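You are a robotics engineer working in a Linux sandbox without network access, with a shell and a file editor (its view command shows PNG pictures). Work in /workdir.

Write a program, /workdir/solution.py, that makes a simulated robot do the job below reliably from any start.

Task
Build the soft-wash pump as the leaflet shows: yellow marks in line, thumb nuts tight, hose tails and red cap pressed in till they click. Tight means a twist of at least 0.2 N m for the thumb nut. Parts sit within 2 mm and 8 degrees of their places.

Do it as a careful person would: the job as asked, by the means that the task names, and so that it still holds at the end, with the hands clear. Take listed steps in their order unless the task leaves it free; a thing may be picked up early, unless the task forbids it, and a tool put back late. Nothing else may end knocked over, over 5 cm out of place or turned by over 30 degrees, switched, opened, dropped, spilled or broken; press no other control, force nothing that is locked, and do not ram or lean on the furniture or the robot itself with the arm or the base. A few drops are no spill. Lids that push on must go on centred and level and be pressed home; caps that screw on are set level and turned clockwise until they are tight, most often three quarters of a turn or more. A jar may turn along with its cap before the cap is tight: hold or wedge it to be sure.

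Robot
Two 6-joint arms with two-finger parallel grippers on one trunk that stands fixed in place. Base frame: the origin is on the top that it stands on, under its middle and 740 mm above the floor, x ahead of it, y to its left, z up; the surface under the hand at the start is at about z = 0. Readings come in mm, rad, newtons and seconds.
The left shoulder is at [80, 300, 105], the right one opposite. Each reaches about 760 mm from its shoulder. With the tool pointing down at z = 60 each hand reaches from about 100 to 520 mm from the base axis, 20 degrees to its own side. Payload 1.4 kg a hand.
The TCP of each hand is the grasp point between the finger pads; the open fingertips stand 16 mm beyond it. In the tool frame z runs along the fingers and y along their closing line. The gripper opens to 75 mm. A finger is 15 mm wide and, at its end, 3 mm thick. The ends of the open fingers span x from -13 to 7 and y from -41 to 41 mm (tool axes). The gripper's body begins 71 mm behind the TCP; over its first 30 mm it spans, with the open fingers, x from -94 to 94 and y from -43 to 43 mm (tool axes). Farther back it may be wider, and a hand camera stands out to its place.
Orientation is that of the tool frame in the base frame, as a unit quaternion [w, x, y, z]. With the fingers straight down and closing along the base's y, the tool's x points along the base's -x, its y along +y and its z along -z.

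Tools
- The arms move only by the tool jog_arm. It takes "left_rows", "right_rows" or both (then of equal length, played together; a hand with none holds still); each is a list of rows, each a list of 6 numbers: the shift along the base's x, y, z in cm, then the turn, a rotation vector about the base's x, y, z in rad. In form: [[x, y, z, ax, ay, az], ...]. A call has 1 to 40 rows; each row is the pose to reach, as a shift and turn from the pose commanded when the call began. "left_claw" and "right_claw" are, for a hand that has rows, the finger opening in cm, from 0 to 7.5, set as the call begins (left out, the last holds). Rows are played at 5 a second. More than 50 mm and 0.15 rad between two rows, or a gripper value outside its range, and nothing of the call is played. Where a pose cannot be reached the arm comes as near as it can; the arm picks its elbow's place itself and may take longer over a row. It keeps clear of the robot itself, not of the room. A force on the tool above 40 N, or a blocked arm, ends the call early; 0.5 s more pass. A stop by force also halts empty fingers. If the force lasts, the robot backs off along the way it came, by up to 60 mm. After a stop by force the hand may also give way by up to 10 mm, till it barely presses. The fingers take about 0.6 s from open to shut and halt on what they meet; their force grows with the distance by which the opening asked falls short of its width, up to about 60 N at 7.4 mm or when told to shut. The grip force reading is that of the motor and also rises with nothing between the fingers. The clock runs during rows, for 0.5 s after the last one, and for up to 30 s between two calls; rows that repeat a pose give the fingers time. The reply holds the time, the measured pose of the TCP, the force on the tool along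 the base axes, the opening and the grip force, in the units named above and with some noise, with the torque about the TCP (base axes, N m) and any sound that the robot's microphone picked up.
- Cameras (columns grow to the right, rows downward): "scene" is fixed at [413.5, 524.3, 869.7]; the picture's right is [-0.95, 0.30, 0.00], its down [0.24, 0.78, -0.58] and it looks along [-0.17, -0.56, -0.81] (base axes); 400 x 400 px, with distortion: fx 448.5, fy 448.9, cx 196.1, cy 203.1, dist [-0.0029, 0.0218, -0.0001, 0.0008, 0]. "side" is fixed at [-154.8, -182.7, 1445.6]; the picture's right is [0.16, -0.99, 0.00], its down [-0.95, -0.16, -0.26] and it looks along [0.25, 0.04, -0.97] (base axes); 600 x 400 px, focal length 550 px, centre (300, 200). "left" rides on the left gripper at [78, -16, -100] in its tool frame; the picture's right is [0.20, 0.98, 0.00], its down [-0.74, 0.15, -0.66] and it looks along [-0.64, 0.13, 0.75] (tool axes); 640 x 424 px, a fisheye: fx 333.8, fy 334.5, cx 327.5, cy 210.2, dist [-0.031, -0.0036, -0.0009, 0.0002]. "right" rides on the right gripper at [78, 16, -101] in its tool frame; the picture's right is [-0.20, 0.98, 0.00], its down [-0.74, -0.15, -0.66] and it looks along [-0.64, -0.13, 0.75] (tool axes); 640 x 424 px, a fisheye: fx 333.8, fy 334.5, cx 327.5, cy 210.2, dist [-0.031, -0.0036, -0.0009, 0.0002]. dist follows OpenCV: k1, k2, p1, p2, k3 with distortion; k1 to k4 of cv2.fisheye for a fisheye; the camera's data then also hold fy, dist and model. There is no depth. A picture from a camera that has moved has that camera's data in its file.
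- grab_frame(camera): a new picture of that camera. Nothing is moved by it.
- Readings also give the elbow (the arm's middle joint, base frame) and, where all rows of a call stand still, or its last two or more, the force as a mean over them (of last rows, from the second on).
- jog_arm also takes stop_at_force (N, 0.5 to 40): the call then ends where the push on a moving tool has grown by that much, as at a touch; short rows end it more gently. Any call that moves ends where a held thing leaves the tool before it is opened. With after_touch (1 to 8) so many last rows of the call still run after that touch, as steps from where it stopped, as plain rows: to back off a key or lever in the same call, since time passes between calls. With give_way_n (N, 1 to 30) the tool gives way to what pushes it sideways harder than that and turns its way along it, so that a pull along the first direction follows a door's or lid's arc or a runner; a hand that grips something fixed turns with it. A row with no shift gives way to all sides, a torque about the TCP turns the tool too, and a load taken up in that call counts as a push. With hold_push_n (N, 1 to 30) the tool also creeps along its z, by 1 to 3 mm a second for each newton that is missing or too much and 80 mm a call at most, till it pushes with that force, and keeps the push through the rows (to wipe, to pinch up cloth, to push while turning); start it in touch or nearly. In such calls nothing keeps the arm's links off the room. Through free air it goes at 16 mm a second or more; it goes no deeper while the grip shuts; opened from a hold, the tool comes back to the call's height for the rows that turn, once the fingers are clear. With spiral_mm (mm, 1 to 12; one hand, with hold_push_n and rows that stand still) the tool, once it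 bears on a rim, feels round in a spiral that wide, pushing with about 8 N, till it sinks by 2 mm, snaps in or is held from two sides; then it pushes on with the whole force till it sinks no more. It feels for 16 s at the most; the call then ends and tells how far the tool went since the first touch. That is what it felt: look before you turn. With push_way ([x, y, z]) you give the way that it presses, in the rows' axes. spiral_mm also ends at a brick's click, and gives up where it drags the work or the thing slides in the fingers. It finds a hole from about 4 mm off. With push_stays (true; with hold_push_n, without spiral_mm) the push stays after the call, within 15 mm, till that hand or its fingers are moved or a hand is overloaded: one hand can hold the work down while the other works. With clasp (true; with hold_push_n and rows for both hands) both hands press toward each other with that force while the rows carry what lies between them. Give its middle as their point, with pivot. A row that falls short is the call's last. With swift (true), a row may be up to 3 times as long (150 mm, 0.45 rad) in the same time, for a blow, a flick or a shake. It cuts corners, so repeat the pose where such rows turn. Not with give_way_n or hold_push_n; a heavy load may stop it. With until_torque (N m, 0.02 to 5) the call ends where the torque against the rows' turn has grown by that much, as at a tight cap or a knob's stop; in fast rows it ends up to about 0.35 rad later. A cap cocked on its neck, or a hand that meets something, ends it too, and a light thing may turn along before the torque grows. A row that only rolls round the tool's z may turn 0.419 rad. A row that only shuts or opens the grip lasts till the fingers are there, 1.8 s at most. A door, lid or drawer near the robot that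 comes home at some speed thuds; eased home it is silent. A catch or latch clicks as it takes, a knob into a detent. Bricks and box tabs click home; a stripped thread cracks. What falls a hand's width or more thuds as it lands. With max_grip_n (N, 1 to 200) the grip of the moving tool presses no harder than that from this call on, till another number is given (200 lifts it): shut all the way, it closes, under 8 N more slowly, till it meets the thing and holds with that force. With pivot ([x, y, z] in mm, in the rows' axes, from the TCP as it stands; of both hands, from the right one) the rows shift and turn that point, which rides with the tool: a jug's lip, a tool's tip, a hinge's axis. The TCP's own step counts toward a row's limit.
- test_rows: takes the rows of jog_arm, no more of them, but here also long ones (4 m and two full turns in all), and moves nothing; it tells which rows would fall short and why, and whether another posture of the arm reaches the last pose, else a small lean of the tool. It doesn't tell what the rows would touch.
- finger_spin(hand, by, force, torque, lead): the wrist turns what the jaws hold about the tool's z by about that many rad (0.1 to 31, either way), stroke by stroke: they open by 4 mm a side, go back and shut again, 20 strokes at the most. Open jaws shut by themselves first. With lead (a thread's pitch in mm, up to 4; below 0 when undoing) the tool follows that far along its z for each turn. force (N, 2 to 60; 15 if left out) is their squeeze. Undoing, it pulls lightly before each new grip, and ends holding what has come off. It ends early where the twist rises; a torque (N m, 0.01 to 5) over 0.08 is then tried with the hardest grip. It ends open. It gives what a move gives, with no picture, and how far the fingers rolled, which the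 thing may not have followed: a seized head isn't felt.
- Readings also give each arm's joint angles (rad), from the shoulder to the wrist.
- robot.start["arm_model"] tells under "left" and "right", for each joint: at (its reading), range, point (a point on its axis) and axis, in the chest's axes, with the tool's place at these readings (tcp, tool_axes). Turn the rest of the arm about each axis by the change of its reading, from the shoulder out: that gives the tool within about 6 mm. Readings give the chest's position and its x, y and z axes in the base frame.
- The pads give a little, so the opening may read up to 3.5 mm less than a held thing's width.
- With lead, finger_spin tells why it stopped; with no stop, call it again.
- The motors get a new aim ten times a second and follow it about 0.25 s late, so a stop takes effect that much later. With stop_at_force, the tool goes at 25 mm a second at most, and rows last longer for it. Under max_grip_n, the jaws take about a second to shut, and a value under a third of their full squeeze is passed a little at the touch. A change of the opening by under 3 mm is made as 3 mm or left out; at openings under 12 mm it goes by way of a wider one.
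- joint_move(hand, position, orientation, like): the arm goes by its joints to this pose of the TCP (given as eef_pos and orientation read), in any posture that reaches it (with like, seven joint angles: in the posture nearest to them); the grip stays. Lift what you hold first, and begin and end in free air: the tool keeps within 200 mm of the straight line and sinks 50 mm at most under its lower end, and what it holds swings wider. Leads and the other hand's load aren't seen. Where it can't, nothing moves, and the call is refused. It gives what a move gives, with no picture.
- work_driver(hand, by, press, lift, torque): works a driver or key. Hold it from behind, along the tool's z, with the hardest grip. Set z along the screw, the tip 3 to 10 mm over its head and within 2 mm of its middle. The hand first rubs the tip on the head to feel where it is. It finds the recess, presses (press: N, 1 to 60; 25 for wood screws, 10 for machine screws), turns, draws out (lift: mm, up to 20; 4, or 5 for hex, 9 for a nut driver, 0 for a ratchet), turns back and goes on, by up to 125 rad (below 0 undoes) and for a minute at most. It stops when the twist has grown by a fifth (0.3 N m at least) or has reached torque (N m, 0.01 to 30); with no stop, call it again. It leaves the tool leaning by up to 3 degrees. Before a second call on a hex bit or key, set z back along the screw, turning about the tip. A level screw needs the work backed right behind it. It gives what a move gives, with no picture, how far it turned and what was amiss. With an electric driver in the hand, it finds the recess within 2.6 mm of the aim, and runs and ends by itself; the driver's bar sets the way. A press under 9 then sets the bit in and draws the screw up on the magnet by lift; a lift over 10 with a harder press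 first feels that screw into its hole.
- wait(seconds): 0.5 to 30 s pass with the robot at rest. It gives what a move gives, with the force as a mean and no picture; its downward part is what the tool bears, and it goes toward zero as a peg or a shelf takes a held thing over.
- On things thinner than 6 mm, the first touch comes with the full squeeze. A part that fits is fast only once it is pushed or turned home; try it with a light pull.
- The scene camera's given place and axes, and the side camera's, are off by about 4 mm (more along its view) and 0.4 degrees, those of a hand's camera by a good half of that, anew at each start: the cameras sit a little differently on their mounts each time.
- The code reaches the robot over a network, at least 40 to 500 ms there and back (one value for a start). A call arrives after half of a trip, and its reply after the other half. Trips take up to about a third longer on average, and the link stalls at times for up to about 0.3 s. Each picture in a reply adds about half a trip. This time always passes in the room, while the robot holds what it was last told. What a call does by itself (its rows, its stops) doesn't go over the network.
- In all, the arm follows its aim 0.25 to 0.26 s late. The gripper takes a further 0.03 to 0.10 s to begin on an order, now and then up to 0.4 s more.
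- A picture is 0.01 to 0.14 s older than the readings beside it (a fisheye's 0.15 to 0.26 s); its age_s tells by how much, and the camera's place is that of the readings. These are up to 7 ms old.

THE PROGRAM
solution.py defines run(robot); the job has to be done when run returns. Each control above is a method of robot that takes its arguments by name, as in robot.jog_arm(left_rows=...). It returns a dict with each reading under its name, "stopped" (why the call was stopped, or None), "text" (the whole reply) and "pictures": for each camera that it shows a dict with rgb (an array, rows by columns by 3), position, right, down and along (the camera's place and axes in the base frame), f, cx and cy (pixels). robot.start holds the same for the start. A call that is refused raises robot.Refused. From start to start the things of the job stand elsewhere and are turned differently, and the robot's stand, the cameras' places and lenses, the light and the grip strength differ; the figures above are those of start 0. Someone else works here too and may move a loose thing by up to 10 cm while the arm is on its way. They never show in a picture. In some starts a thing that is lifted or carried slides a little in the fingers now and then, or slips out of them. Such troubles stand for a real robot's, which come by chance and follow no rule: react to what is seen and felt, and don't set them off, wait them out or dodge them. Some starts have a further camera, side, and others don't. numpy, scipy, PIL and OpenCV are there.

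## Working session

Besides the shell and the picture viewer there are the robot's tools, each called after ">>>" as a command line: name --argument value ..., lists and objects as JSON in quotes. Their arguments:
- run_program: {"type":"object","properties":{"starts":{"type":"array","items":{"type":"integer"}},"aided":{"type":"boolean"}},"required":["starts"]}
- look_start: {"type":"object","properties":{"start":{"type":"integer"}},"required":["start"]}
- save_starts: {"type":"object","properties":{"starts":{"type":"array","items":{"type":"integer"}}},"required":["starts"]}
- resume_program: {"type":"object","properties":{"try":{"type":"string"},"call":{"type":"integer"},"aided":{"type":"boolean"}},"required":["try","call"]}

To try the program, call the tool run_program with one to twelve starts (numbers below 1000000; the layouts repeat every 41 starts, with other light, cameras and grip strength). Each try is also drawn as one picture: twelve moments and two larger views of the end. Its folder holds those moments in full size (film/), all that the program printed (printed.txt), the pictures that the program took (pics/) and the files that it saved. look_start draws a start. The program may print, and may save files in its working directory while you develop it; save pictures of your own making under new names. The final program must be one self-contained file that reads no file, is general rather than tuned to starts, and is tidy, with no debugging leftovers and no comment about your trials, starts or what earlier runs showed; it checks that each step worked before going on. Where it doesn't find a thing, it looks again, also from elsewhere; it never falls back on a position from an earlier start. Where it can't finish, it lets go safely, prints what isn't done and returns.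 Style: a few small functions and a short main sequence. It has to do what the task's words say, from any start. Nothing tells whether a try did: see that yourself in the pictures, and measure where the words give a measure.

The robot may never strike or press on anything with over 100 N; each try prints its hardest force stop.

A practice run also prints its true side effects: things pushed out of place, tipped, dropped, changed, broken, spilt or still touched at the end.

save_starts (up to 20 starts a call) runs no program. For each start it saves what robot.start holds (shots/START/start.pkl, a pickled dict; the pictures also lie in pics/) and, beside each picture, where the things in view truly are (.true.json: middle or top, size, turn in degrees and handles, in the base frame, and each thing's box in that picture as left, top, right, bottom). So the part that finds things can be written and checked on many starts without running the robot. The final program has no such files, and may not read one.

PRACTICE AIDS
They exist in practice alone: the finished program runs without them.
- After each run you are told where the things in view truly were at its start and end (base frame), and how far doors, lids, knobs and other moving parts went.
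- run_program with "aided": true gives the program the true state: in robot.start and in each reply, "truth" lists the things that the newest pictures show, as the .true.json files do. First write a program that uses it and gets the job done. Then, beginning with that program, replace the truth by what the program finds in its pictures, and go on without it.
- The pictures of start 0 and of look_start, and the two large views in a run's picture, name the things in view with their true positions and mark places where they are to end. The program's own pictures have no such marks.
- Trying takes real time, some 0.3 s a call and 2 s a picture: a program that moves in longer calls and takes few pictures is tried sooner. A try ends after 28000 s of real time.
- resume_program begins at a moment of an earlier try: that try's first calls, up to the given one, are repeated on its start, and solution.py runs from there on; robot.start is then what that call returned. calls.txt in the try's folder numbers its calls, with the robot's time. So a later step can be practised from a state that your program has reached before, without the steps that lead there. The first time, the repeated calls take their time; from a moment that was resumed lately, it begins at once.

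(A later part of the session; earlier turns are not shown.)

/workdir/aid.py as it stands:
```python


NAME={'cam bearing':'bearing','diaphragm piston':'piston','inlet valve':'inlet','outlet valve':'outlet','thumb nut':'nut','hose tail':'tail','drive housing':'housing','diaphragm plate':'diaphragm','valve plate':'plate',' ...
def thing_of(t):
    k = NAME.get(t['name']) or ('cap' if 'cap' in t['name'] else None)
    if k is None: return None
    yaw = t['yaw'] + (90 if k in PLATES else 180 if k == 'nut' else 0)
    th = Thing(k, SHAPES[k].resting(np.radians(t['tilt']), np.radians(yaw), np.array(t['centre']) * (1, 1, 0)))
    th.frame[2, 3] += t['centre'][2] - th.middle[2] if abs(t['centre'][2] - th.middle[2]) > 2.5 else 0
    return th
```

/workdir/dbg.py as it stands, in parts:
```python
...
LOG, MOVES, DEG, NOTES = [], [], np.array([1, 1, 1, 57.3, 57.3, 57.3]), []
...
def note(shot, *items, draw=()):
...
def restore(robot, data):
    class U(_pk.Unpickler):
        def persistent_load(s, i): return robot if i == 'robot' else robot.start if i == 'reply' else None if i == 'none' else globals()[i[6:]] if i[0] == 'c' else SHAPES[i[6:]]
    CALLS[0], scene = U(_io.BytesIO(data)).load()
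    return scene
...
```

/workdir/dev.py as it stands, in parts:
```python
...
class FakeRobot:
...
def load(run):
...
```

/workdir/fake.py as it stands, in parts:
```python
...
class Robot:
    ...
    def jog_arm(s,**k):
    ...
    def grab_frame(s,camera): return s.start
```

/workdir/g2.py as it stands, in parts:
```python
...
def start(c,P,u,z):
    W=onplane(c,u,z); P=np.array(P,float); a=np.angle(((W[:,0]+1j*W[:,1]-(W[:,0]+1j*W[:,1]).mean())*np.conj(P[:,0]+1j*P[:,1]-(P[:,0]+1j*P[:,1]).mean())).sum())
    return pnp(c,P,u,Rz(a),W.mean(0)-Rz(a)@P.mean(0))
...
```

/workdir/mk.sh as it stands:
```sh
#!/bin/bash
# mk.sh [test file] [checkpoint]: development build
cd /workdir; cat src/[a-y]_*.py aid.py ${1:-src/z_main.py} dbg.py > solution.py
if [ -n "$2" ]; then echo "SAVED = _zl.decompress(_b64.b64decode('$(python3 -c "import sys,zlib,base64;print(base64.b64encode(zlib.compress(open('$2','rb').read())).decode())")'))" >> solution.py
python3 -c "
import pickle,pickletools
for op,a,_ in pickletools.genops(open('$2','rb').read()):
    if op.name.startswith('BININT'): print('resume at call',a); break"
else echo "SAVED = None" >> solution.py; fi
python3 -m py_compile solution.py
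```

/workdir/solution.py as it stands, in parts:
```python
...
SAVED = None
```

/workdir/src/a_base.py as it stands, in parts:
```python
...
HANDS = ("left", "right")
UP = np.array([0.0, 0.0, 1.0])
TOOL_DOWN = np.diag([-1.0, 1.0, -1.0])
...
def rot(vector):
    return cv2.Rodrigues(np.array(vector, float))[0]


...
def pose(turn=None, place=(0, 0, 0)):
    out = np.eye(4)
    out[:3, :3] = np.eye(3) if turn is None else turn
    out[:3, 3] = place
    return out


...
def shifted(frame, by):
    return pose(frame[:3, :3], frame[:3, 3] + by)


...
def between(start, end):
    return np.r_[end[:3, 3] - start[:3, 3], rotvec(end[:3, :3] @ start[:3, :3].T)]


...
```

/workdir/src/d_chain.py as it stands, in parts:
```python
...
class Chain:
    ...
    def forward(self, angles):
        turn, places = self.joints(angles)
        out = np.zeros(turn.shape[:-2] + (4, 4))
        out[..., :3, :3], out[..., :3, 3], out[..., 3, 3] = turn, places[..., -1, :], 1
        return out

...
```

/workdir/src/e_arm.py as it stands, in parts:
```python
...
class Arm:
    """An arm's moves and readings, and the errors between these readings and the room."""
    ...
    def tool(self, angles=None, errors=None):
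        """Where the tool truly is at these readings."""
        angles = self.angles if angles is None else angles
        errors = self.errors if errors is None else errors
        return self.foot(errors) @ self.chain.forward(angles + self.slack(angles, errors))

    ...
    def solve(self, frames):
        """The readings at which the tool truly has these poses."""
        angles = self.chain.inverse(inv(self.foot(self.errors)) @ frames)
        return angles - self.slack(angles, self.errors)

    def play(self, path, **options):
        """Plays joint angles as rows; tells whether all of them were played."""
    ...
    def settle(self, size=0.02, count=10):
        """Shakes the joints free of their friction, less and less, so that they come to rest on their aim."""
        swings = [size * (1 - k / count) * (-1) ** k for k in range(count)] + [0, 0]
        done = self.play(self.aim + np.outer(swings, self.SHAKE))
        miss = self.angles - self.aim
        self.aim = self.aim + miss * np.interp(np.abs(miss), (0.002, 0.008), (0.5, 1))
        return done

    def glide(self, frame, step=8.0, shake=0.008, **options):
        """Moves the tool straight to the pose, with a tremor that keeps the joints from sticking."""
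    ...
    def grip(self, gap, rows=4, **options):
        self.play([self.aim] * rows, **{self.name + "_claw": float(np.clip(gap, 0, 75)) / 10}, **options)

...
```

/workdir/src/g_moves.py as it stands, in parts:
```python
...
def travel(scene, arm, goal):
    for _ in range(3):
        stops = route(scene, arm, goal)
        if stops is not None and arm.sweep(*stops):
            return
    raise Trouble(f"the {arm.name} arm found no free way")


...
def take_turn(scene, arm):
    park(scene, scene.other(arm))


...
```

View /workdir/v/a.png

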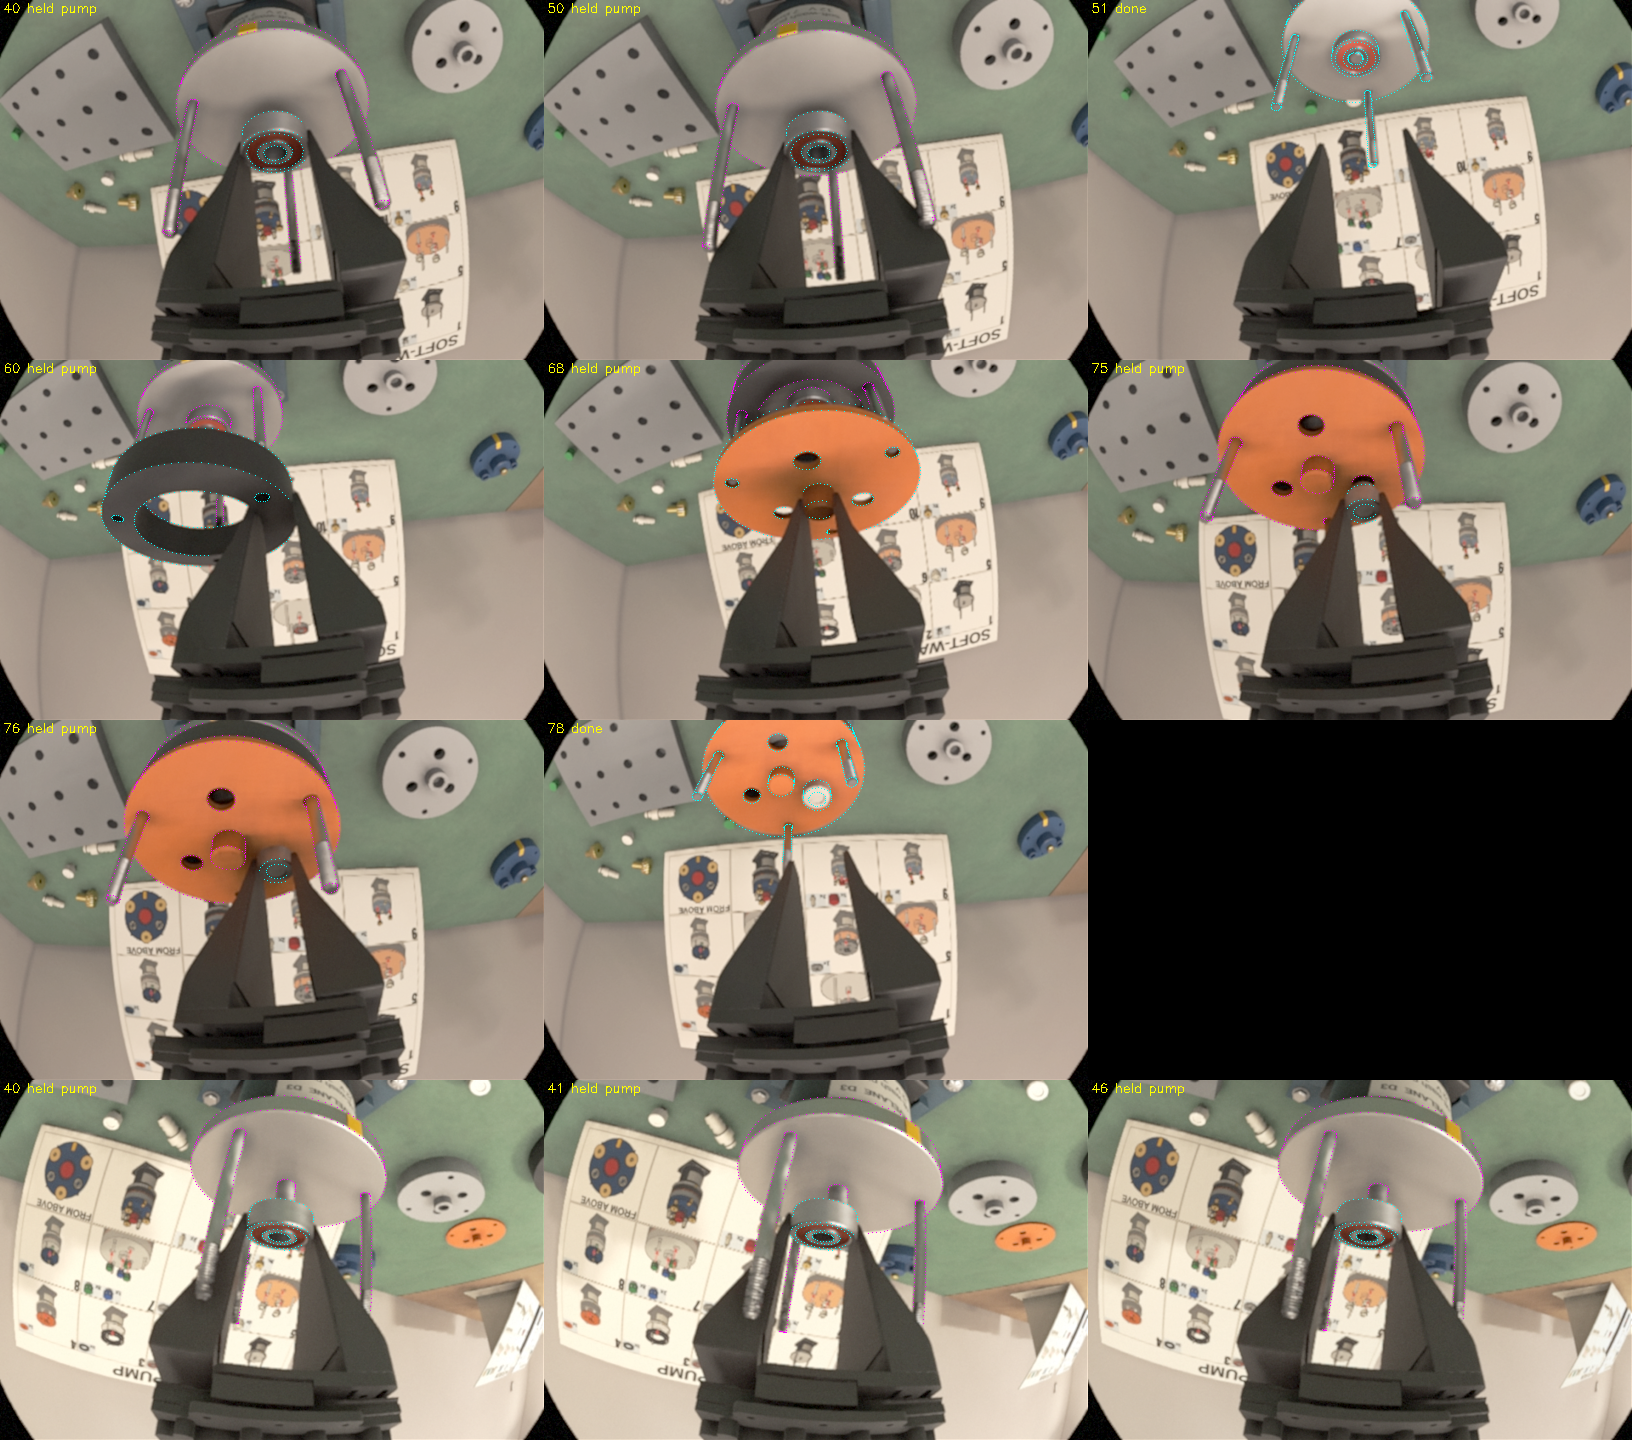

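```bash
cd /workdir; cat > q4.py <<'E'
from dev import *
np.set_printoptions(precision=1)
for run in ('013_start1','013_start4'):
    st,LOG,M=pickle.load(open(f'runs/{run}/log.pkl','rb'))
    arms={h:Arm(FakeRobot(st),h) for h in HANDS}
    def jac(a,q): 
        f=a.chain.forward(q); return np.array([between(f,a.chain.forward(q+1e-4*e))/1e-4 for e in np.eye(6)]).T
    X=[];Y=[]
    for m in M:
        a=arms[m['h']]; tau=jac(a,m['q']).T@np.r_[m['force']/1000,m['moment']]; e=m['q']-m['path'][-1]
        X.append(e);Y.append(tau)
        if run=='013_start4' and 130<m['c']<152: print(m['c'],len(m['path']),'move',(m['path'][-1]-m['aim0'])*1000,'err',e*1000,'tau',(tau*10))
    X,Y=np.array(X),np.array(Y)
    print([ (round(np.polyfit(X[:,j],Y[:,j],1)[0],1),round(np.corrcoef(X[:,j],Y[:,j])[0,1],2)) for j in range(6)])
    for name,sel in (('settle10',[len(m['path'])==12 and np.allclose(m['path'][-1],m['aim0']) for m in M]),('settle6',[len(m['path'])==8 and np.allclose(m['path'][-1],m['aim0']) for m in M])):
        print(name,sum(sel),X[sel].mean(0)*1000,X[sel].std(0)*1000)
    D=np.array([m['path'][-1]-m['aim0'] for m in M]); big=np.abs(D)>.2
    print('lag',[(round(np.mean((X*np.sign(D))[big[:,j],j])*1000,1),round(np.std((X*np.sign(D))[big[:,j],j])*1000,1)) for j in range(6)])
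E
python3 q4.py | sed 's/np.float64//g'; python3 show.py 013_start4 40 41 -c 320 -s 2.5
```

```text
[((2.5), (0.06)), ((-3.5), (-0.07)), ((29.9), (0.52)), ((-16.2), (-0.39)), ((1.9), (0.1)), ((0.4), (0.04))]
settle10 17 [ 0.8  0.7 -0.2  0.9  1.1 -0.4] [3.4 2.9 4.5 3.5 3.2 3.3]
settle6 45 [-0.3 -0.6  0.7  0.5 -1.6 -0.1] [ 6.1  8.  15.6 12.1  6.2  6.9]
lag [((-3.3), (11.3)), ((-10.0), (9.4)), ((-8.8), (16.4)), ((-9.9), (14.8)), ((-6.2), (12.1)), ((-5.8), (10.7))]
132 3 move [ 0.5 -3.8  5.2 -3.3  2.5 -1.5] err [ 0.7  3.7 -2.3 -2.5 -2.7 -2.2] tau [ 1.6  1.7  5.   3.  -0.5  0.4]
133 12 move [0. 0. 0. 0. 0. 0.] err [-1.6 -2.4  0.5 -3.  -4.1 -3.6] tau [ 2.   0.  -3.6 -2.9 -1.1 -0. ]
135 11 move [ -1.6   2.   48.7 -47.5  -2.9  -1.5] err [  0.5  -5.3 -16.7  -7.9  -4.4   0.8] tau [ -1.2 -11.2 -16.5  -5.6  -0.1  -0.1]
137 4 move [ -2.4  -7.1 -38.6  40.3  -5.   -2.4] err [  1.9   2.5   4.  -11.8  -3.9  -0.5] tau [ 4.8  6.2 13.   6.5 -1.3  0.4]
138 12 move [0. 0. 0. 0. 0. 0.] err [ 0.9  0.1  0.5 -8.3 -0.8  0.4] tau [ 1.9  2.6  3.6  1.1 -0.3  0.2]
140 3 move [ 3.7  6.1 -7.3 15.2  6.6  1.1] err [ -1.6  -5.2   6.2 -13.2  -5.6  -1.8] tau [ 1.3  2.4  3.6  1.   0.3 -0.1]
141 12 move [0. 0. 0. 0. 0. 0.] err [-0.1  1.4 -0.7 -6.   0.1 -1.9] tau [ 0.4  1.2 -5.5 -5.3  0.1 -0.9]
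143 3 move [-0.6 -2.2  2.4  3.2 -3.5 -0. ] err [ 0.   2.1 -2.  -3.8  2.7 -3.8] tau [ 1.2  2.8 -0.1 -2.6  0.1 -0.7]
144 12 move [0. 0. 0. 0. 0. 0.] err [ 1.6 -1.2  2.  -3.8 -2.4  0.6] tau [ 2.3  5.2  7.7  2.4 -0.2 -0.4]
146 3 move [-2.2  1.   0.7 -0.1 -1.9 -2.8] err [-0.9 -3.5  2.4 -3.6 -6.1 -1.5] tau [ 3.   3.3  4.6  1.  -0.8 -0.2]
147 12 move [0. 0. 0. 0. 0. 0.] err [-2.1 -0.5 -1.5 -1.3 -4.5  1.1] tau [ 4.9  3.8  7.2  3.2 -1.2  0.6]
149 11 move [ -0.5  -0.4  48.9 -48.9   3.7  -0.9] err [  3.   -6.6 -18.3   1.1  -6.8  -1.4] tau [  0.9 -12.4 -19.   -7.1  -1.2  -0.7]
151 4 move [ -1.8   1.8 -49.5  53.2  -5.7  -7.3] err [ 5.9 -5.4  7.5 -9.5  1.   7. ] tau [ 5.6  7.5  9.7  2.9 -1.8  0.4]
[((12.6), (0.2)), ((9.2), (0.18)), ((24.1), (0.37)), ((-3.3), (-0.08)), ((0.0), (0.0)), ((1.1), (0.16))]
settle10 15 [-0.3  0.3 -0.9 -1.4 -2.2 -1.2] [2.6 2.1 1.9 3.4 3.5 2.8]
settle6 33 [ 0.2  1.  -3.2  2.2  1.4 -1.8] [ 5.7  9.9 13.5 13.8  6.1 14.2]
lag [((-4.9), (7.5)), ((-7.6), (6.4)), ((-4.5), (16.1)), ((1.4), (14.0)), ((-9.0), (8.6)), ((-2.2), (16.6))]
```

View /workdir/v/a.png

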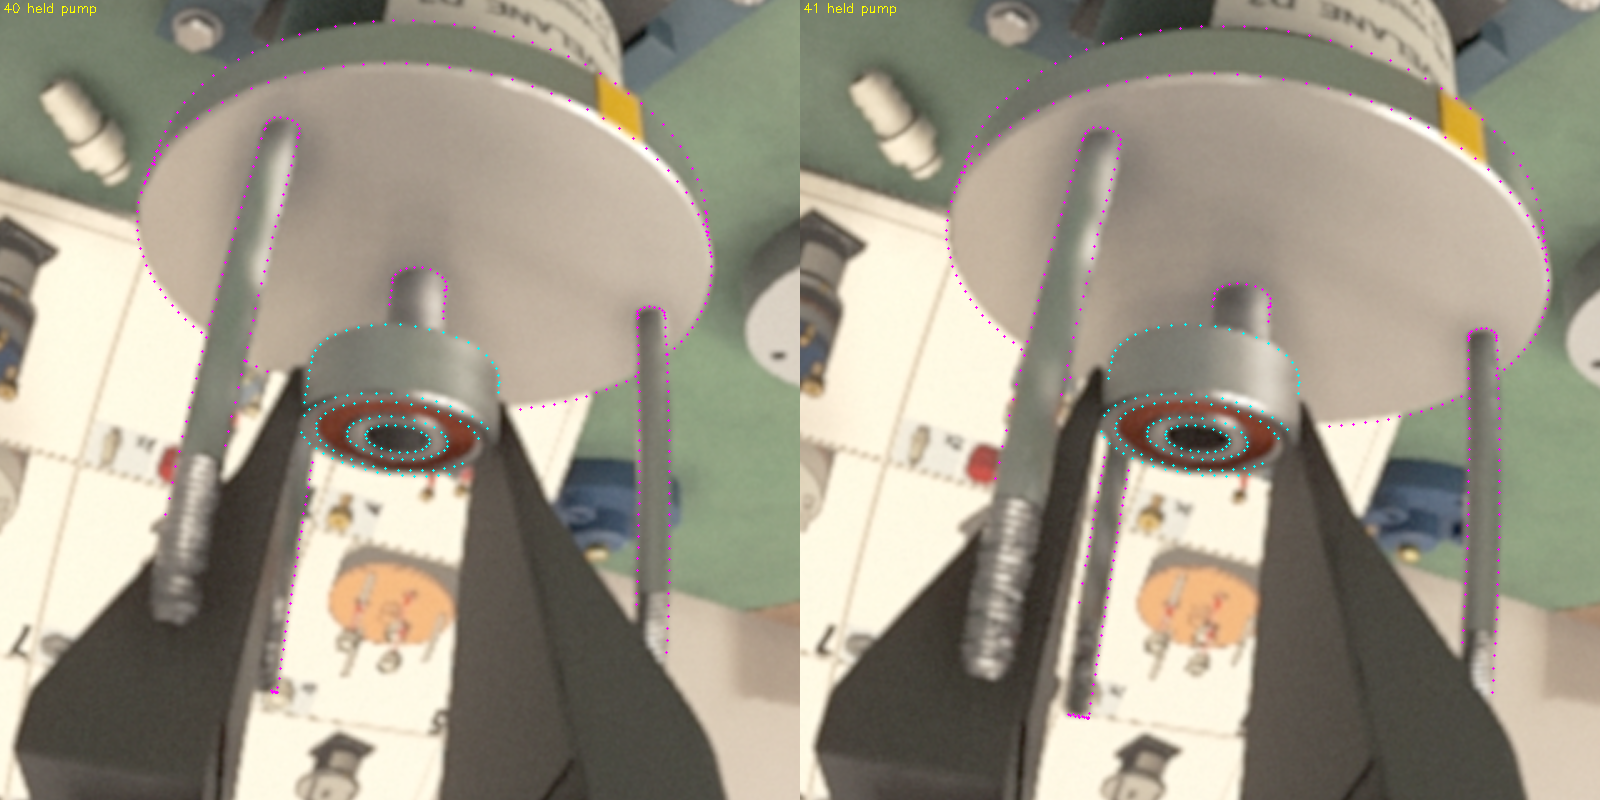

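```bash
cd /workdir; cat > t2.py <<'E'


def run(robot):
    scene = restore(robot, SAVED)
    arm = scene.arms[0]
    take_turn(scene, arm)
    q = arm.solve(pose(rot(UP * -0.3) @ rot((0, -0.5, 0)) @ TOOL_DOWN, (330, 330, 150)))
    travel(scene, arm, q); arm.settle(); arm.settle()
    q = arm.aim.copy(); S = np.array([1, 1, -1, 1, 1, 1.])
    note(None, 'START', len(MOVES))
    x = 0
    for d in [2] * 18 + [-2] * 22 + [5] * 9 + [-5] * 9:
        x += d / 1000; arm.play([q + S * x])
    for d, n in [(40, 10), (5, 2), (5, 2), (-40, 10), (-5, 2), (-5, 2), (40, 3), (-40, 3), (40, 30), (-40, 30), (10, 1), (0, 10), (0, 10)]:
        arm.play([q + S * (x + d / 1000 * (k + 1) / n) for k in range(n)]); x += d / 1000
E
./mk.sh t2.py runs/013_start4/cp_0.pkl; sed -n 105p runs/013_start4/calls.txt
```

```text
resume at call 105
105 251.1 s grab_frame
```

>>> resume_program --try "013_start4" --call 105

```text
start 4: the program ran to its end; ended at 336 s after 74 calls; force stops 0; side effects: none; picture: runs/014_start4/film.png
truly, at the start (base frame, mm): cam bearing middle [243.0, 98.0, 6.0], turned -16.0 degrees; drive housing middle [197.0, 423.0, 10.0], turned 74.0 degrees; diaphragm plate middle [375.0, 534.0, 8.0], turned 111.0 degrees; diaphragm piston middle [472.0, 50.0, 8.0], turned -144.0 degrees; inlet valve middle [306.0, 92.0, 8.0], turned 155.0 degrees; diaphragm piston middle [143.0, 223.0, 8.0], turned 22.0 degrees; inlet valve middle [228.0, -142.0, 8.0], turned 132.0 degrees; diaphragm piston middle [252.0, 272.0, 8.0], turned 180.0 degrees; inlet valve middle [183.0, 83.0, 8.0], turned 35.0 degrees; valve plate middle [360.0, 381.0, 15.0], turned -103.0 degrees; outlet valve middle [343.0, -183.0, 8.0], turned -44.0 degrees; pump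 cover middle [601.0, 462.0, 22.0], turned 92.0 degrees; thumb nut middle [497.0, -125.0, 13.0], turned -162.0 degrees; thumb nut middle [166.0, 173.0, 13.0], turned 41.0 degrees; thumb nut middle [102.0, 115.0, 13.0], turned -70.0 degrees; hose tail middle [465.0, 116.0, 8.0], turned -128.0 degrees
truly, at the end (base frame, mm): cam bearing middle [243.0, 98.0, 6.0], turned -16.0 degrees; drive housing middle [197.0, 423.0, 10.0], turned 74.0 degrees; diaphragm plate middle [375.0, 534.0, 8.0], turned 111.0 degrees; diaphragm piston middle [472.0, 50.0, 8.0], turned -144.0 degrees; inlet valve middle [306.0, 92.0, 8.0], turned 155.0 degrees; diaphragm piston middle [143.0, 223.0, 8.0], turned 22.0 degrees; inlet valve middle [228.0, -142.0, 8.0], turned 132.0 degrees; diaphragm piston middle [252.0, 272.0, 8.0], turned 180.0 degrees; inlet valve middle [183.0, 83.0, 8.0], turned 35.0 degrees; valve plate middle [360.0, 381.0, 15.0], turned -103.0 degrees; outlet valve middle [343.0, -183.0, 8.0], turned -44.0 degrees; pump cover middle [601.0, 462.0, 22.0], turned 92.0 degrees; thumb nut middle [497.0, -125.0, 13.0], turned -162.0 degrees; thumb nut middle [166.0, 173.0, 13.0], turned 41.0 degrees; thumb nut middle [102.0, 115.0, 13.0], turned -70.0 degrees; hose tail middle [465.0, 116.0, 8.0], turned -128.0 degrees
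```

```bash
cd /workdir; cat runs/014_start4/notes.txt; cat > q5.py <<'E'
from dev import *
st,LOG,M=pickle.load(open(f'runs/{sys.argv[1]}/log.pkl','rb'))
a=Arm(FakeRobot(pickle.load(open('shots/4/start.pkl','rb'))),'left')
def jac(a,q): 
    f=a.chain.forward(q); return np.array([between(f,a.chain.forward(q+1e-4*e))/1e-4 for e in np.eye(6)]).T
M=M[int(sys.argv[2]):]; q0=M[0]['aim0']; S=np.array([1,1,-1,1,1,1.])
A=np.array([(m['path'][-1]-q0)*S*1000 for m in M]); Q=np.array([(m['q']-q0)*S*1000 for m in M]); T=np.array([jac(a,m['q']).T@np.r_[m['force']/1000,m['moment']]*S for m in M])
im=np.full((900,1500,3),255,np.uint8)
for j in range(6):
    ox,oy=(j%2)*750+20,(j//2)*300+220
    cv2.line(im,(ox,oy),(ox+720,oy),(200,200,200))
    for k in range(len(M)):
        cv2.circle(im,(ox+k*10,int(oy-3.5*A[k,j])),2,(0,0,0),-1); cv2.circle(im,(ox+k*10,int(oy-3.5*Q[k,j])),2,(0,0,255),-1)
        cv2.circle(im,(ox+k*10,int(oy-T[k,j]*(40 if j<3 else 100))),2,(255,100,0),-1)
    e=A[:,j]-Q[:,j]; p=np.polyfit(e,T[:,j],1); print(j+1,'kp %.1f'%(p[0]*1000),'resid %.3f'%np.std(T[:,j]-np.polyval(p,e)),'window %.1f %.1f'%(e.min(),e.max()))
cv2.imwrite('v/a.png',im); np.set_printoptions(precision=1); print((A-Q)[-13:].T)
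E
python3 q5.py 014_start4 3
```

```text
c108 START 3
1 kp -45.8 resid 0.164 window -10.5 9.2
2 kp 29.3 resid 0.220 window -12.4 15.2
3 kp -75.6 resid 0.437 window -14.8 21.4
4 kp 51.3 resid 0.270 window -15.1 14.0
5 kp 14.0 resid 0.090 window -15.1 13.4
6 kp -12.1 resid 0.053 window -13.5 8.3
[[  9.2   7.2   8.1  -5.8  -1.8  -6.4   6.3  -4.4   3.8  -5.7   0.9   0.9   0.8]
 [ 13.2  13.8   8.4  -6.4  -4.3  -9.2   3.3  -6.8   8.6 -10.2  -2.5  -2.5  -2.1]
 [ 14.4  14.7   9.   -8.1  -7.  -12.    5.5 -10.4   9.3 -14.8  -7.   -7.   -6.7]
 [ 11.    9.6   5.9  -7.9  -5.8 -10.7   5.5  -8.3   8.1 -11.6  -4.2  -4.2  -4.3]
 [ 13.4   8.5   9.3 -10.5  -5.1  -9.9   7.5  -5.9   7.6  -6.3   2.9   2.9   2.9]
 [  8.3   5.4   2.   -8.6  -3.7  -8.3   3.8  -6.8   3.8 -10.4  -3.9  -3.9  -3.9]]
```

View /workdir/v/a.png

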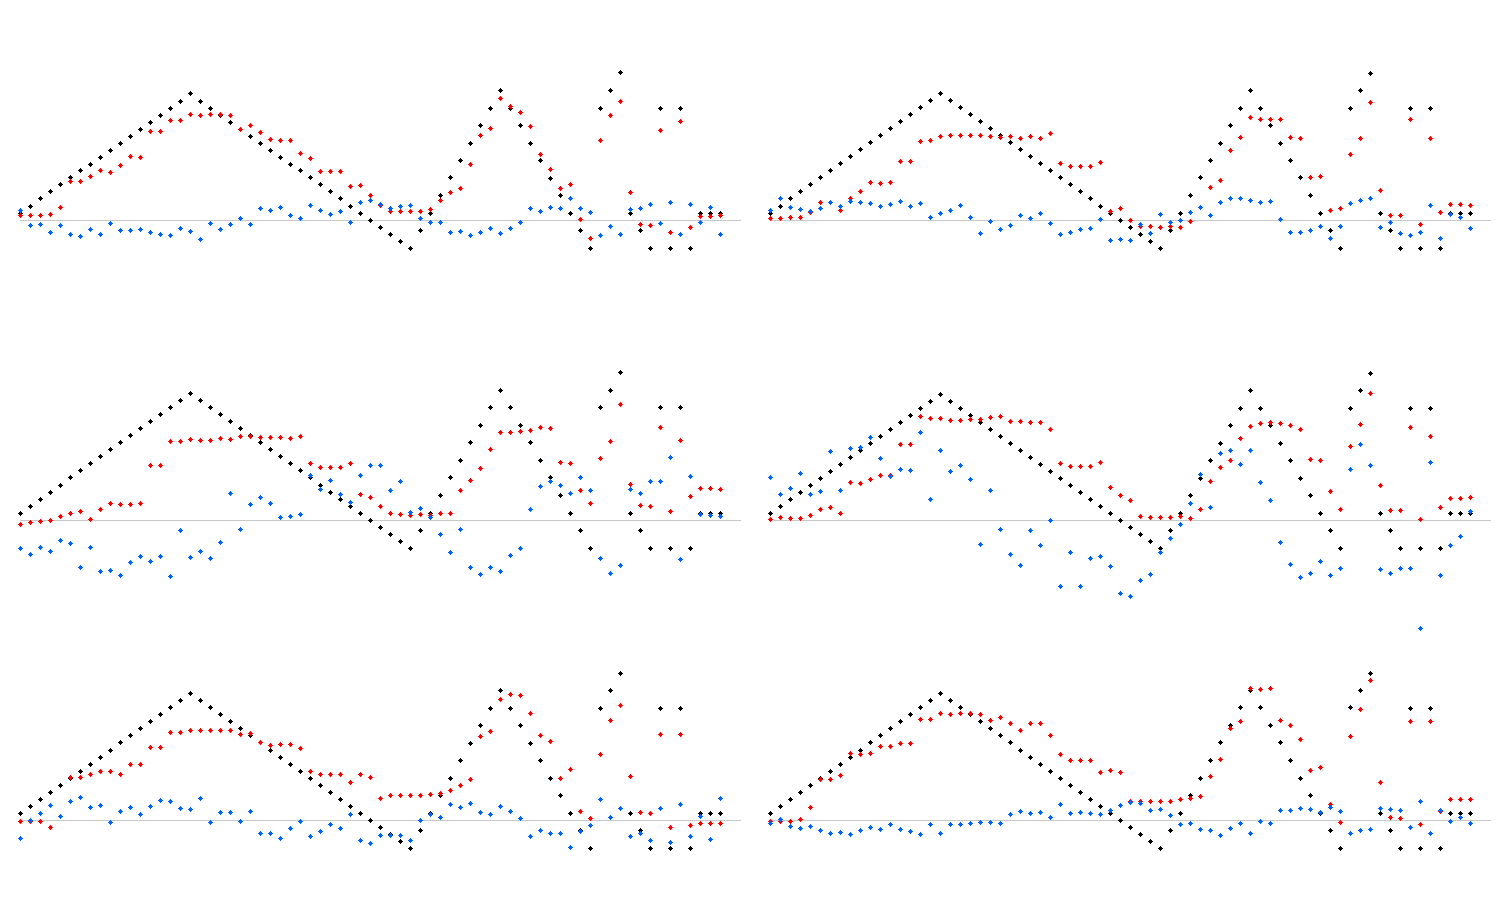

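```bash
cd /workdir; cat > t2.py <<'E'


def run(robot):
    scene = restore(robot, SAVED)
    arm = scene.arms[0]
    take_turn(scene, arm); arm.grip(0)
    for az, pitch in ((-0.3, 0.6), (1.2, 0.6)):
        T = pose(rot(UP * az) @ rot((0, -pitch, 0)) @ TOOL_DOWN, (370, 275, 17))
        travel(scene, arm, arm.solve(shifted(T, UP * 40))); arm.glide(shifted(T, UP * 8)); arm.settle(); arm.settle()
        note(None, 'START', len(MOVES))
        for d in [(0, 0, -4), (0, 0, -8), (0, 0, -14), (0, 0, -20), (0, 8, -20), (0, -8, -20), (0, 0, -26), (0, 0, -14), (0, 0, -6), (0, 0, 8)]:
            arm.glide(shifted(T, d), 3); arm.settle.__func__ and arm.play(arm.aim + np.outer([.015 * (1 - k / 8) * (-1) ** k for k in range(8)] + [0, 0, 0], arm.SHAKE))
            note(None, d, between(T, arm.tool()) * DEG, arm.force, np.array(arm.reply['left_moment']) * 10, (arm.aim - arm.angles) * 1000)
        arm.glide(shifted(T, UP * 40))
E
./mk.sh t2.py runs/013_start4/cp_0.pkl
```

```text
resume at call 105
```

>>> resume_program --try "013_start4" --call 105

```text
start 4: the program ran to its end; ended at 390 s after 51 calls; force stops 5, the hardest at 43 N; side effects: sw motor is still touched; picture: runs/015_start4/film.png
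truly, at the start (base frame, mm): cam bearing middle [243.0, 98.0, 6.0], turned -16.0 degrees; drive housing middle [197.0, 423.0, 10.0], turned 74.0 degrees; diaphragm plate middle [375.0, 534.0, 8.0], turned 111.0 degrees; diaphragm piston middle [472.0, 50.0, 8.0], turned -144.0 degrees; inlet valve middle [306.0, 92.0, 8.0], turned 155.0 degrees; diaphragm piston middle [143.0, 223.0, 8.0], turned 22.0 degrees; inlet valve middle [228.0, -142.0, 8.0], turned 132.0 degrees; diaphragm piston middle [252.0, 272.0, 8.0], turned 180.0 degrees; inlet valve middle [183.0, 83.0, 8.0], turned 35.0 degrees; valve plate middle [360.0, 381.0, 15.0], turned -103.0 degrees; outlet valve middle [343.0, -183.0, 8.0], turned -44.0 degrees; pump cover middle [601.0, 462.0, 22.0], turned 92.0 degrees; thumb nut middle [497.0, -125.0, 13.0], turned -162.0 degrees; thumb nut middle [166.0, 173.0, 13.0], turned 41.0 degrees; thumb nut middle [102.0, 115.0, 13.0], turned -70.0 degrees; hose tail middle [465.0, 116.0, 8.0], turned -128.0 degrees
truly, at the end (base frame, mm): cam bearing middle [243.0, 98.0, 6.0], turned -16.0 degrees; drive housing middle [197.0, 423.0, 10.0], turned 74.0 degrees; diaphragm plate middle [375.0, 534.0, 8.0], turned 111.0 degrees; diaphragm piston middle [472.0, 50.0, 8.0], turned -144.0 degrees; inlet valve middle [306.0, 92.0, 8.0], turned 155.0 degrees; diaphragm piston middle [143.0, 223.0, 8.0], turned 22.0 degrees; inlet valve middle [228.0, -142.0, 8.0], turned 132.0 degrees; diaphragm piston middle [252.0, 272.0, 8.0], turned 180.0 degrees; inlet valve middle [183.0, 83.0, 8.0], turned 35.0 degrees; valve plate middle [360.0, 381.0, 15.0], turned -103.0 degrees; outlet valve middle [343.0, -183.0, 8.0], turned -44.0 degrees; pump cover middle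 [601.0, 462.0, 22.0], turned 92.0 degrees; thumb nut middle [497.0, -125.0, 13.0], turned -162.0 degrees; thumb nut middle [166.0, 173.0, 13.0], turned 41.0 degrees; thumb nut middle [102.0, 115.0, 13.0], turned -70.0 degrees; hose tail middle [465.0, 116.0, 8.0], turned -128.0 degrees
```

```bash
cd /workdir; cat runs/015_start4/notes.txt | cut -c1-220; cat > q6.py <<'E'
from dev import *
st,LOG,M=pickle.load(open(f'runs/015_start4/log.pkl','rb'))
a=Arm(FakeRobot(pickle.load(open('shots/4/start.pkl','rb'))),'left')
def jac(a,q): 
    f=a.chain.forward(q); return np.array([between(f,a.chain.forward(q+1e-4*e))/1e-4 for e in np.eye(6)]).T
M=[m for m in M if len(m['path'])==11 and np.allclose(m['path'][-1],m['aim0'])]
E=np.array([m['q']-m['path'][-1] for m in M]); T=np.array([jac(a,m['q']).T@np.r_[m['force']/1000,0,0,0] for m in M])
for j in range(6):
    p=np.polyfit(T[:,j],E[:,j],1); print(j+1,'kp %.1f'%(1/p[0]),'resid mrad %.1f'%(1000*np.std(E[:,j]-np.polyval(p,T[:,j]))),T[:,j].min().round(2),T[:,j].max().round(2))
E
python3 q6.py
```

```text
c110 START 5
c112 (0, 0, -4) [ 1.7  0.6  0.2 -0.1 -0.7  0.3] [-1.4 -0.1  1.9] [-0.2 -0.3  0.1] [-1.9 11.4  2.9 -1.4  1.6  3.4]
c114 (0, 0, -8) [ 1.6  0.1 -0.1 -0.1 -0.9  0. ] [-2.9  1.   5.9] [ 0.4 -0.3  0.1] [ -1.6  21.9   9.2 -16.   -1.6   0.3]
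c116 (0, 0, -14) [ 1.7  0.5 -0.3 -0.3 -1.   0.5] [-6.3  0.  13.4] [0.9 0.  0.3] [ -3.4  38.   20.9 -41.   -0.5   6.7]
c118 (0, 0, -20) [ 1.6  0.4 -0.4 -0.7 -1.4  0.4] [-11.    1.3  18.5] [ 0.5 -0.5  0.2] [ -7.3  58.8  25.7 -59.   -8.9   5.7]
c120 (0, 8, -20) [ 2.   2.2 -0.4 -1.8 -1.4 -0.5] [-9.2  0.5 18.4] [ 0.3  1.  -0.1] [  0.7  55.4  26.6 -54.9 -30.3  11.3]
c122 (0, -8, -20) [ 1.6 -0.9 -0.2  0.9 -1.5  1. ] [-10.9   3.7  20.7] [ 0.4  0.3 -0.3] [-13.6  61.7  25.9 -64.1  17.1  -6.2]
c124 (0, 0, -26) [ 1.   0.2 -3.3 -0.5 -1.3  0.7] [-14.2   2.7  21.3] [ 0.2 -0.5  0. ] [ -3.7  70.5  31.3 -77.5  -1.8  11.4]
c126 (0, 0, -14) [ 1.8  0.1  0.1 -0.3 -1.3  0.4] [-6.6  1.6 11.7] [-0.1 -0.4  0.5] [ -2.2  42.5  15.5 -33.9  -0.9   6.2]
c128 (0, 0, -6) [ 2.1  1.1  0.1  0.2 -1.   0.2] [-1.7 -0.3  3.8] [0.4 0.6 0.2] [-1.6 17.5  4.2 -4.4  4.1 -1.1]
c130 (0, 0, 8) [-1.4 -0.4  6.6 -0.  -0.   0. ] [ 1.2 -0.2 -1. ] [-0.1  0.1 -0.2] [ 2.   2.5 -9.4  7.2  1.5  2.4]
c135 START 30
c136   ! stops so far: 1, the hardest at 40 N
c136   ! stopped in row 14 (left hand): the force on the tool passed its limit at 40 N (the readings are from after the stop); the commanded pose is now the measured one
c137   ! stops so far: 1, the hardest at 40 N
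c137 (0, 0, -4) [ 19.5 -18.6  41.1  -8.8  -5.4   0.3] [-1.1  0.   1. ] [-4.7  0.7 -1. ] [ 1.7 -1.9  3.  -3.  10.1 -2. ]
c138   ! stops so far: 1, the hardest at 40 N
c139   ! stops so far: 1, the hardest at 40 N
c139 (0, 0, -8) [ 19.3 -19.1  35.3  -8.3  -5.6  -0.5] [-3.3  9.7 30.2] [-39.    8.   -7.6] [ -19.5   96.9   79.7  -37.4 -117.7  -11.9]
c140   ! stops so far: 1, the hardest at 40 N
c141   ! stops so far: 1, the hardest at 40 N
c141 (0, 0, -14) [ 19.7 -19.1  34.7  -8.6  -5.8  -0.5] [-5.8 11.3 34.1] [-42.4   7.8  -8.6] [ -22.3  110.3   87.7  -52.9 -122.3  -14. ]
c142   ! stops so far: 2, the hardest at 42 N
c142   ! stopped in row 5 (left hand): the force on the tool passed its limit at 42 N (the readings are from after the stop); the commanded pose is now the measured one
c143   ! stops so far: 2, the hardest at 42 N
c143 (0, 0, -20) [ 21.4 -20.   40.3  -9.6  -6.4  -0.3] [0.9 2.  4.3] [-5.7  1.9 -1.4] [ 3.1 -2.5  2.1 -0.9  8.9  0.8]
c144   ! stops so far: 3, the hardest at 42 N
c144   ! stopped in row 26 (left hand): the force on the tool passed its limit at 40 N (the readings are from after the stop); the commanded pose is now the measured one
c145   ! stops so far: 3, the hardest at 42 N
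c145 (0, 8, -20) [ 22.7 -20.1  39.3 -10.5  -7.5  -0.7] [-1.3  2.3  2.9] [-5.1  1.  -0.8] [-0.2 -1.1 -0.4  2.1  2.8 -2.3]
c146   ! stops so far: 4, the hardest at 42 N
c146   ! stopped in row 22 (left hand): the force on the tool passed its limit at 41 N (the readings are from after the stop); the commanded pose is now the measured one
c147   ! stops so far: 4, the hardest at 42 N
c147 (0, -8, -20) [ 22.3 -20.3  40.4  -9.6  -6.8  -0.8] [-1.2  2.4  3.5] [-5.4  0.8 -1.3] [ 1.8  2.  -1.5  3.6  4.7 -1.3]
c148   ! stops so far: 5, the hardest at 43 N
c148   ! stopped in row 25 (left hand): the force on the tool passed its limit at 43 N (the readings are from after the stop); the commanded pose is now the measured one
c149   ! stops so far: 5, the hardest at 43 N
c149 (0, 0, -26) [ 22.8 -20.4  40.4  -9.8  -7.2  -0.8] [-0.2  1.1  3.4] [-4.4  1.5 -1. ] [ 2.5 -0.5  1.9 -1.4  7.9  2.8]
c150   ! stops so far: 5, the hardest at 43 N
c151   ! stops so far: 5, the hardest at 43 N
c151 (0, 0, -14) [ 20.3 -19.1  34.2  -8.8  -5.5  -0.8] [-7.6 12.3 34.4] [-42.7   7.1 -10. ] [ -26.1  106.5   91.1  -52.  -129.2  -23.1]
c152   ! stops so far: 5, the hardest at 43 N
c153   ! stops so far: 5, the hardest at 43 N
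c153 (0, 0, -6) [ 20.2 -19.4  35.2  -8.6  -5.6  -0.8] [-3.9  9.9 29.8] [-38.2   7.9  -8.7] [ -22.5   93.3   75.1  -23.6 -124.4  -19.8]
c154   ! stops so far: 5, the hardest at 43 N
c155   ! stops so far: 5, the hardest at 43 N
c155 (0, 0, 8) [ 20.3 -19.1  39.2  -8.   -5.6  -0.1] [-1.7  7.6 23. ] [-30.8   7.3  -5. ] [ -16.7   66.9   61.7    3.9 -111.3   -2.3]
c156   ! stops so far: 5, the hardest at 43 N
1 kp 149.8 resid mrad 3.8 -0.14 3.74
2 kp 90.2 resid mrad 9.1 -10.0 0.18
3 kp 76.7 resid mrad 6.6 -6.86 0.06
4 kp 17.5 resid mrad 15.4 -0.28 1.24
5 kp -22.8 resid mrad 18.3 -3.01 0.38
6 kp 11.6 resid mrad 3.4 -0.12 0.3
```

```bash
cd /workdir; sed -i 's/^E=np.array/M=M[:10]\nE=np.array/' q6.py; python3 q6.py; sed -i 's/M=M\[:10\]/M=M[10:]/; s/,0,0,0\] for m in M/,m["moment"]] for m in M/' q6.py; python3 q6.py
cat > solution.py <<'E'
import numpy as np
def run(robot):
    r = robot.start
    print(np.round(r['left_eef_pos'],1))
    r = robot.jog_arm(left_rows=[[0,0,-0.5,0,0,0]]*3); print(np.round(r['left_eef_pos'],1), r['left_wrist_force'])
    r = robot.jog_arm(left_rows=[[0]*6]*5, hold_push_n=6, spiral_mm=5, push_way=[0,0,-1]); print(r['text'])
    robot.grab_frame(camera='left')
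    r = robot.jog_arm(left_rows=[[0]*6]*3); print(r['text'])
E
```

```text
1 kp 99.7 resid mrad 2.8 -0.14 0.88
2 kp 82.0 resid mrad 3.9 -4.9 0.18
3 kp 74.5 resid mrad 6.1 -2.44 -0.08
4 kp 15.6 resid mrad 12.9 -0.19 1.24
5 kp 18.6 resid mrad 6.4 -0.28 0.38
6 kp 11.6 resid mrad 3.1 -0.12 0.04
1 kp 89.2 resid mrad 2.6 -0.14 2.74
2 kp 85.5 resid mrad 3.1 -10.25 -0.29
3 kp 75.6 resid mrad 5.7 -7.06 0.02
4 kp 18.4 resid mrad 15.7 -0.22 0.88
5 kp 9.7 resid mrad 14.3 0.08 1.47
6 kp 14.2 resid mrad 2.4 0.01 0.39
```

>>> resume_program --try "013_start4" --call 134

```text
start 4: the program ran to its end; ended at 327 s after 4 calls; force stops 0; side effects: sw bearing is still touched; sw motor is still touched; picture: runs/016_start4/film.png
truly, at the start (base frame, mm): cam bearing middle [243.0, 98.0, 6.0], turned -16.0 degrees; drive housing middle [197.0, 423.0, 10.0], turned 74.0 degrees; diaphragm plate middle [375.0, 534.0, 8.0], turned 111.0 degrees; diaphragm piston middle [472.0, 50.0, 8.0], turned -144.0 degrees; inlet valve middle [306.0, 92.0, 8.0], turned 155.0 degrees; diaphragm piston middle [143.0, 223.0, 8.0], turned 22.0 degrees; inlet valve middle [228.0, -142.0, 8.0], turned 132.0 degrees; diaphragm piston middle [252.0, 272.0, 8.0], turned 180.0 degrees; inlet valve middle [183.0, 83.0, 8.0], turned 35.0 degrees; valve plate middle [360.0, 381.0, 15.0], turned -103.0 degrees; outlet valve middle [343.0, -183.0, 8.0], turned -44.0 degrees; pump cover middle [601.0, 462.0, 22.0], turned 92.0 degrees; thumb nut middle [497.0, -125.0, 13.0], turned -162.0 degrees; thumb nut middle [166.0, 173.0, 13.0], turned 41.0 degrees; thumb nut middle [102.0, 115.0, 13.0], turned -70.0 degrees; hose tail middle [465.0, 116.0, 8.0], turned -128.0 degrees
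truly, at the end (base frame, mm): cam bearing middle [360.0, 179.0, 127.0], turned 59.0 degrees; drive housing middle [197.0, 423.0, 10.0], turned 74.0 degrees; diaphragm plate middle [375.0, 534.0, 8.0], turned 111.0 degrees; diaphragm piston middle [472.0, 50.0, 8.0], turned -144.0 degrees; inlet valve middle [306.0, 92.0, 8.0], turned 155.0 degrees; diaphragm piston middle [143.0, 223.0, 8.0], turned 22.0 degrees; inlet valve middle [228.0, -142.0, 8.0], turned 132.0 degrees; diaphragm piston middle [252.0, 272.0, 8.0], turned 180.0 degrees; inlet valve middle [183.0, 83.0, 8.0], turned 35.0 degrees; valve plate middle [360.0, 381.0, 15.0], turned -103.0 degrees; outlet valve middle [343.0, -183.0, 8.0], turned -44.0 degrees; pump cover middle [601.0, 462.0, 22.0], turned 92.0 degrees; thumb nut middle [497.0, -125.0, 13.0], turned -162.0 degrees; thumb nut middle [166.0, 173.0, 13.0], turned 41.0 degrees; thumb nut middle [102.0, 115.0, 13.0], turned -70.0 degrees; hose tail middle [465.0, 116.0, 8.0], turned -128.0 degrees
[355.1 185.8 135.9]
[356.7 184.9 134.1] [1.8, -0.8, 1.5]
time_s: 325.6
left_eef_pos: [357.7, 181.8, 132.1]
left_orientation: [0.337, -0.251, 0.906, 0.044]
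left_wrist_force: [8.7, 4.1, 8.1]
left_mean force: [3.69, 1.57, 7.71]
left_moment: [-0.25, 0.36, 0.1]
left_finger_gap: 30.9
left_gripper_force: 53.3
left_joint angles: [0.555, -0.136, 0.0, 1.995, 0.834, 2.121, 0.967]
left_elbow: [47.1, 308.0, 367.1]
right_eef_pos: [349.3, -298.3, 282.2]
right_orientation: [0.268, 0.002, 0.963, 0.004]
right_wrist_force: [0.6, -0.2, 0.3]
right_mean force: [0.48, 0.19, 0.38]
right_moment: [0.01, 0.02, -0.01]
right_finger_gap: 0.0
right_gripper_force: 40.3
right_joint angles: [0.002, -0.094, 0.0, 1.302, 1.391, 1.566, 0.007]
right_elbow: [55.1, -300.0, 368.0]
left joints allow a turn about the tool's z of: [3.316, -1.047]
the left tool went since the first touch: [-0.8, -1.9, 3.8]
chest position: [-0.1, 0.0, 105.1]
chest axes: [[1.0, 0.0, 0.0001], [0.0, 1.0, 0.0], [-0.0001, 0.0, 1.0]]
time_s: 326.8
left_eef_pos: [357.7, 181.7, 132.1]
left_orientation: [0.337, -0.251, 0.906, 0.044]
left_wrist_force: [8.3, 4.6, 8.5]
left_mean force: [8.39, 4.67, 8.84]
left_moment: [-0.27, 0.4, 0.1]
left_finger_gap: 30.9
left_gripper_force: 52.9
left_joint angles: [0.555, -0.136, 0.0, 1.995, 0.834, 2.121, 0.967]
left_elbow: [47.1, 308.0, 367.1]
right_eef_pos: [349.3, -298.3, 282.2]
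right_orientation: [0.268, 0.002, 0.963, 0.004]
right_wrist_force: [1.4, 0.1, -0.2]
right_mean force: [0.34, 0.06, 0.1]
right_moment: [-0.03, -0.04, -0.06]
right_finger_gap: 0.0
right_gripper_force: 40.3
right_joint angles: [0.002, -0.094, 0.0, 1.302, 1.391, 1.566, 0.007]
right_elbow: [55.1, -300.0, 368.0]
left joints allow a turn about the tool's z of: [3.316, -1.047]
chest position: [-0.1, 0.0, 105.1]
chest axes: [[1.0, 0.0, 0.0001], [0.0, 1.0, 0.0], [-0.0001, 0.0, 1.0]]
```

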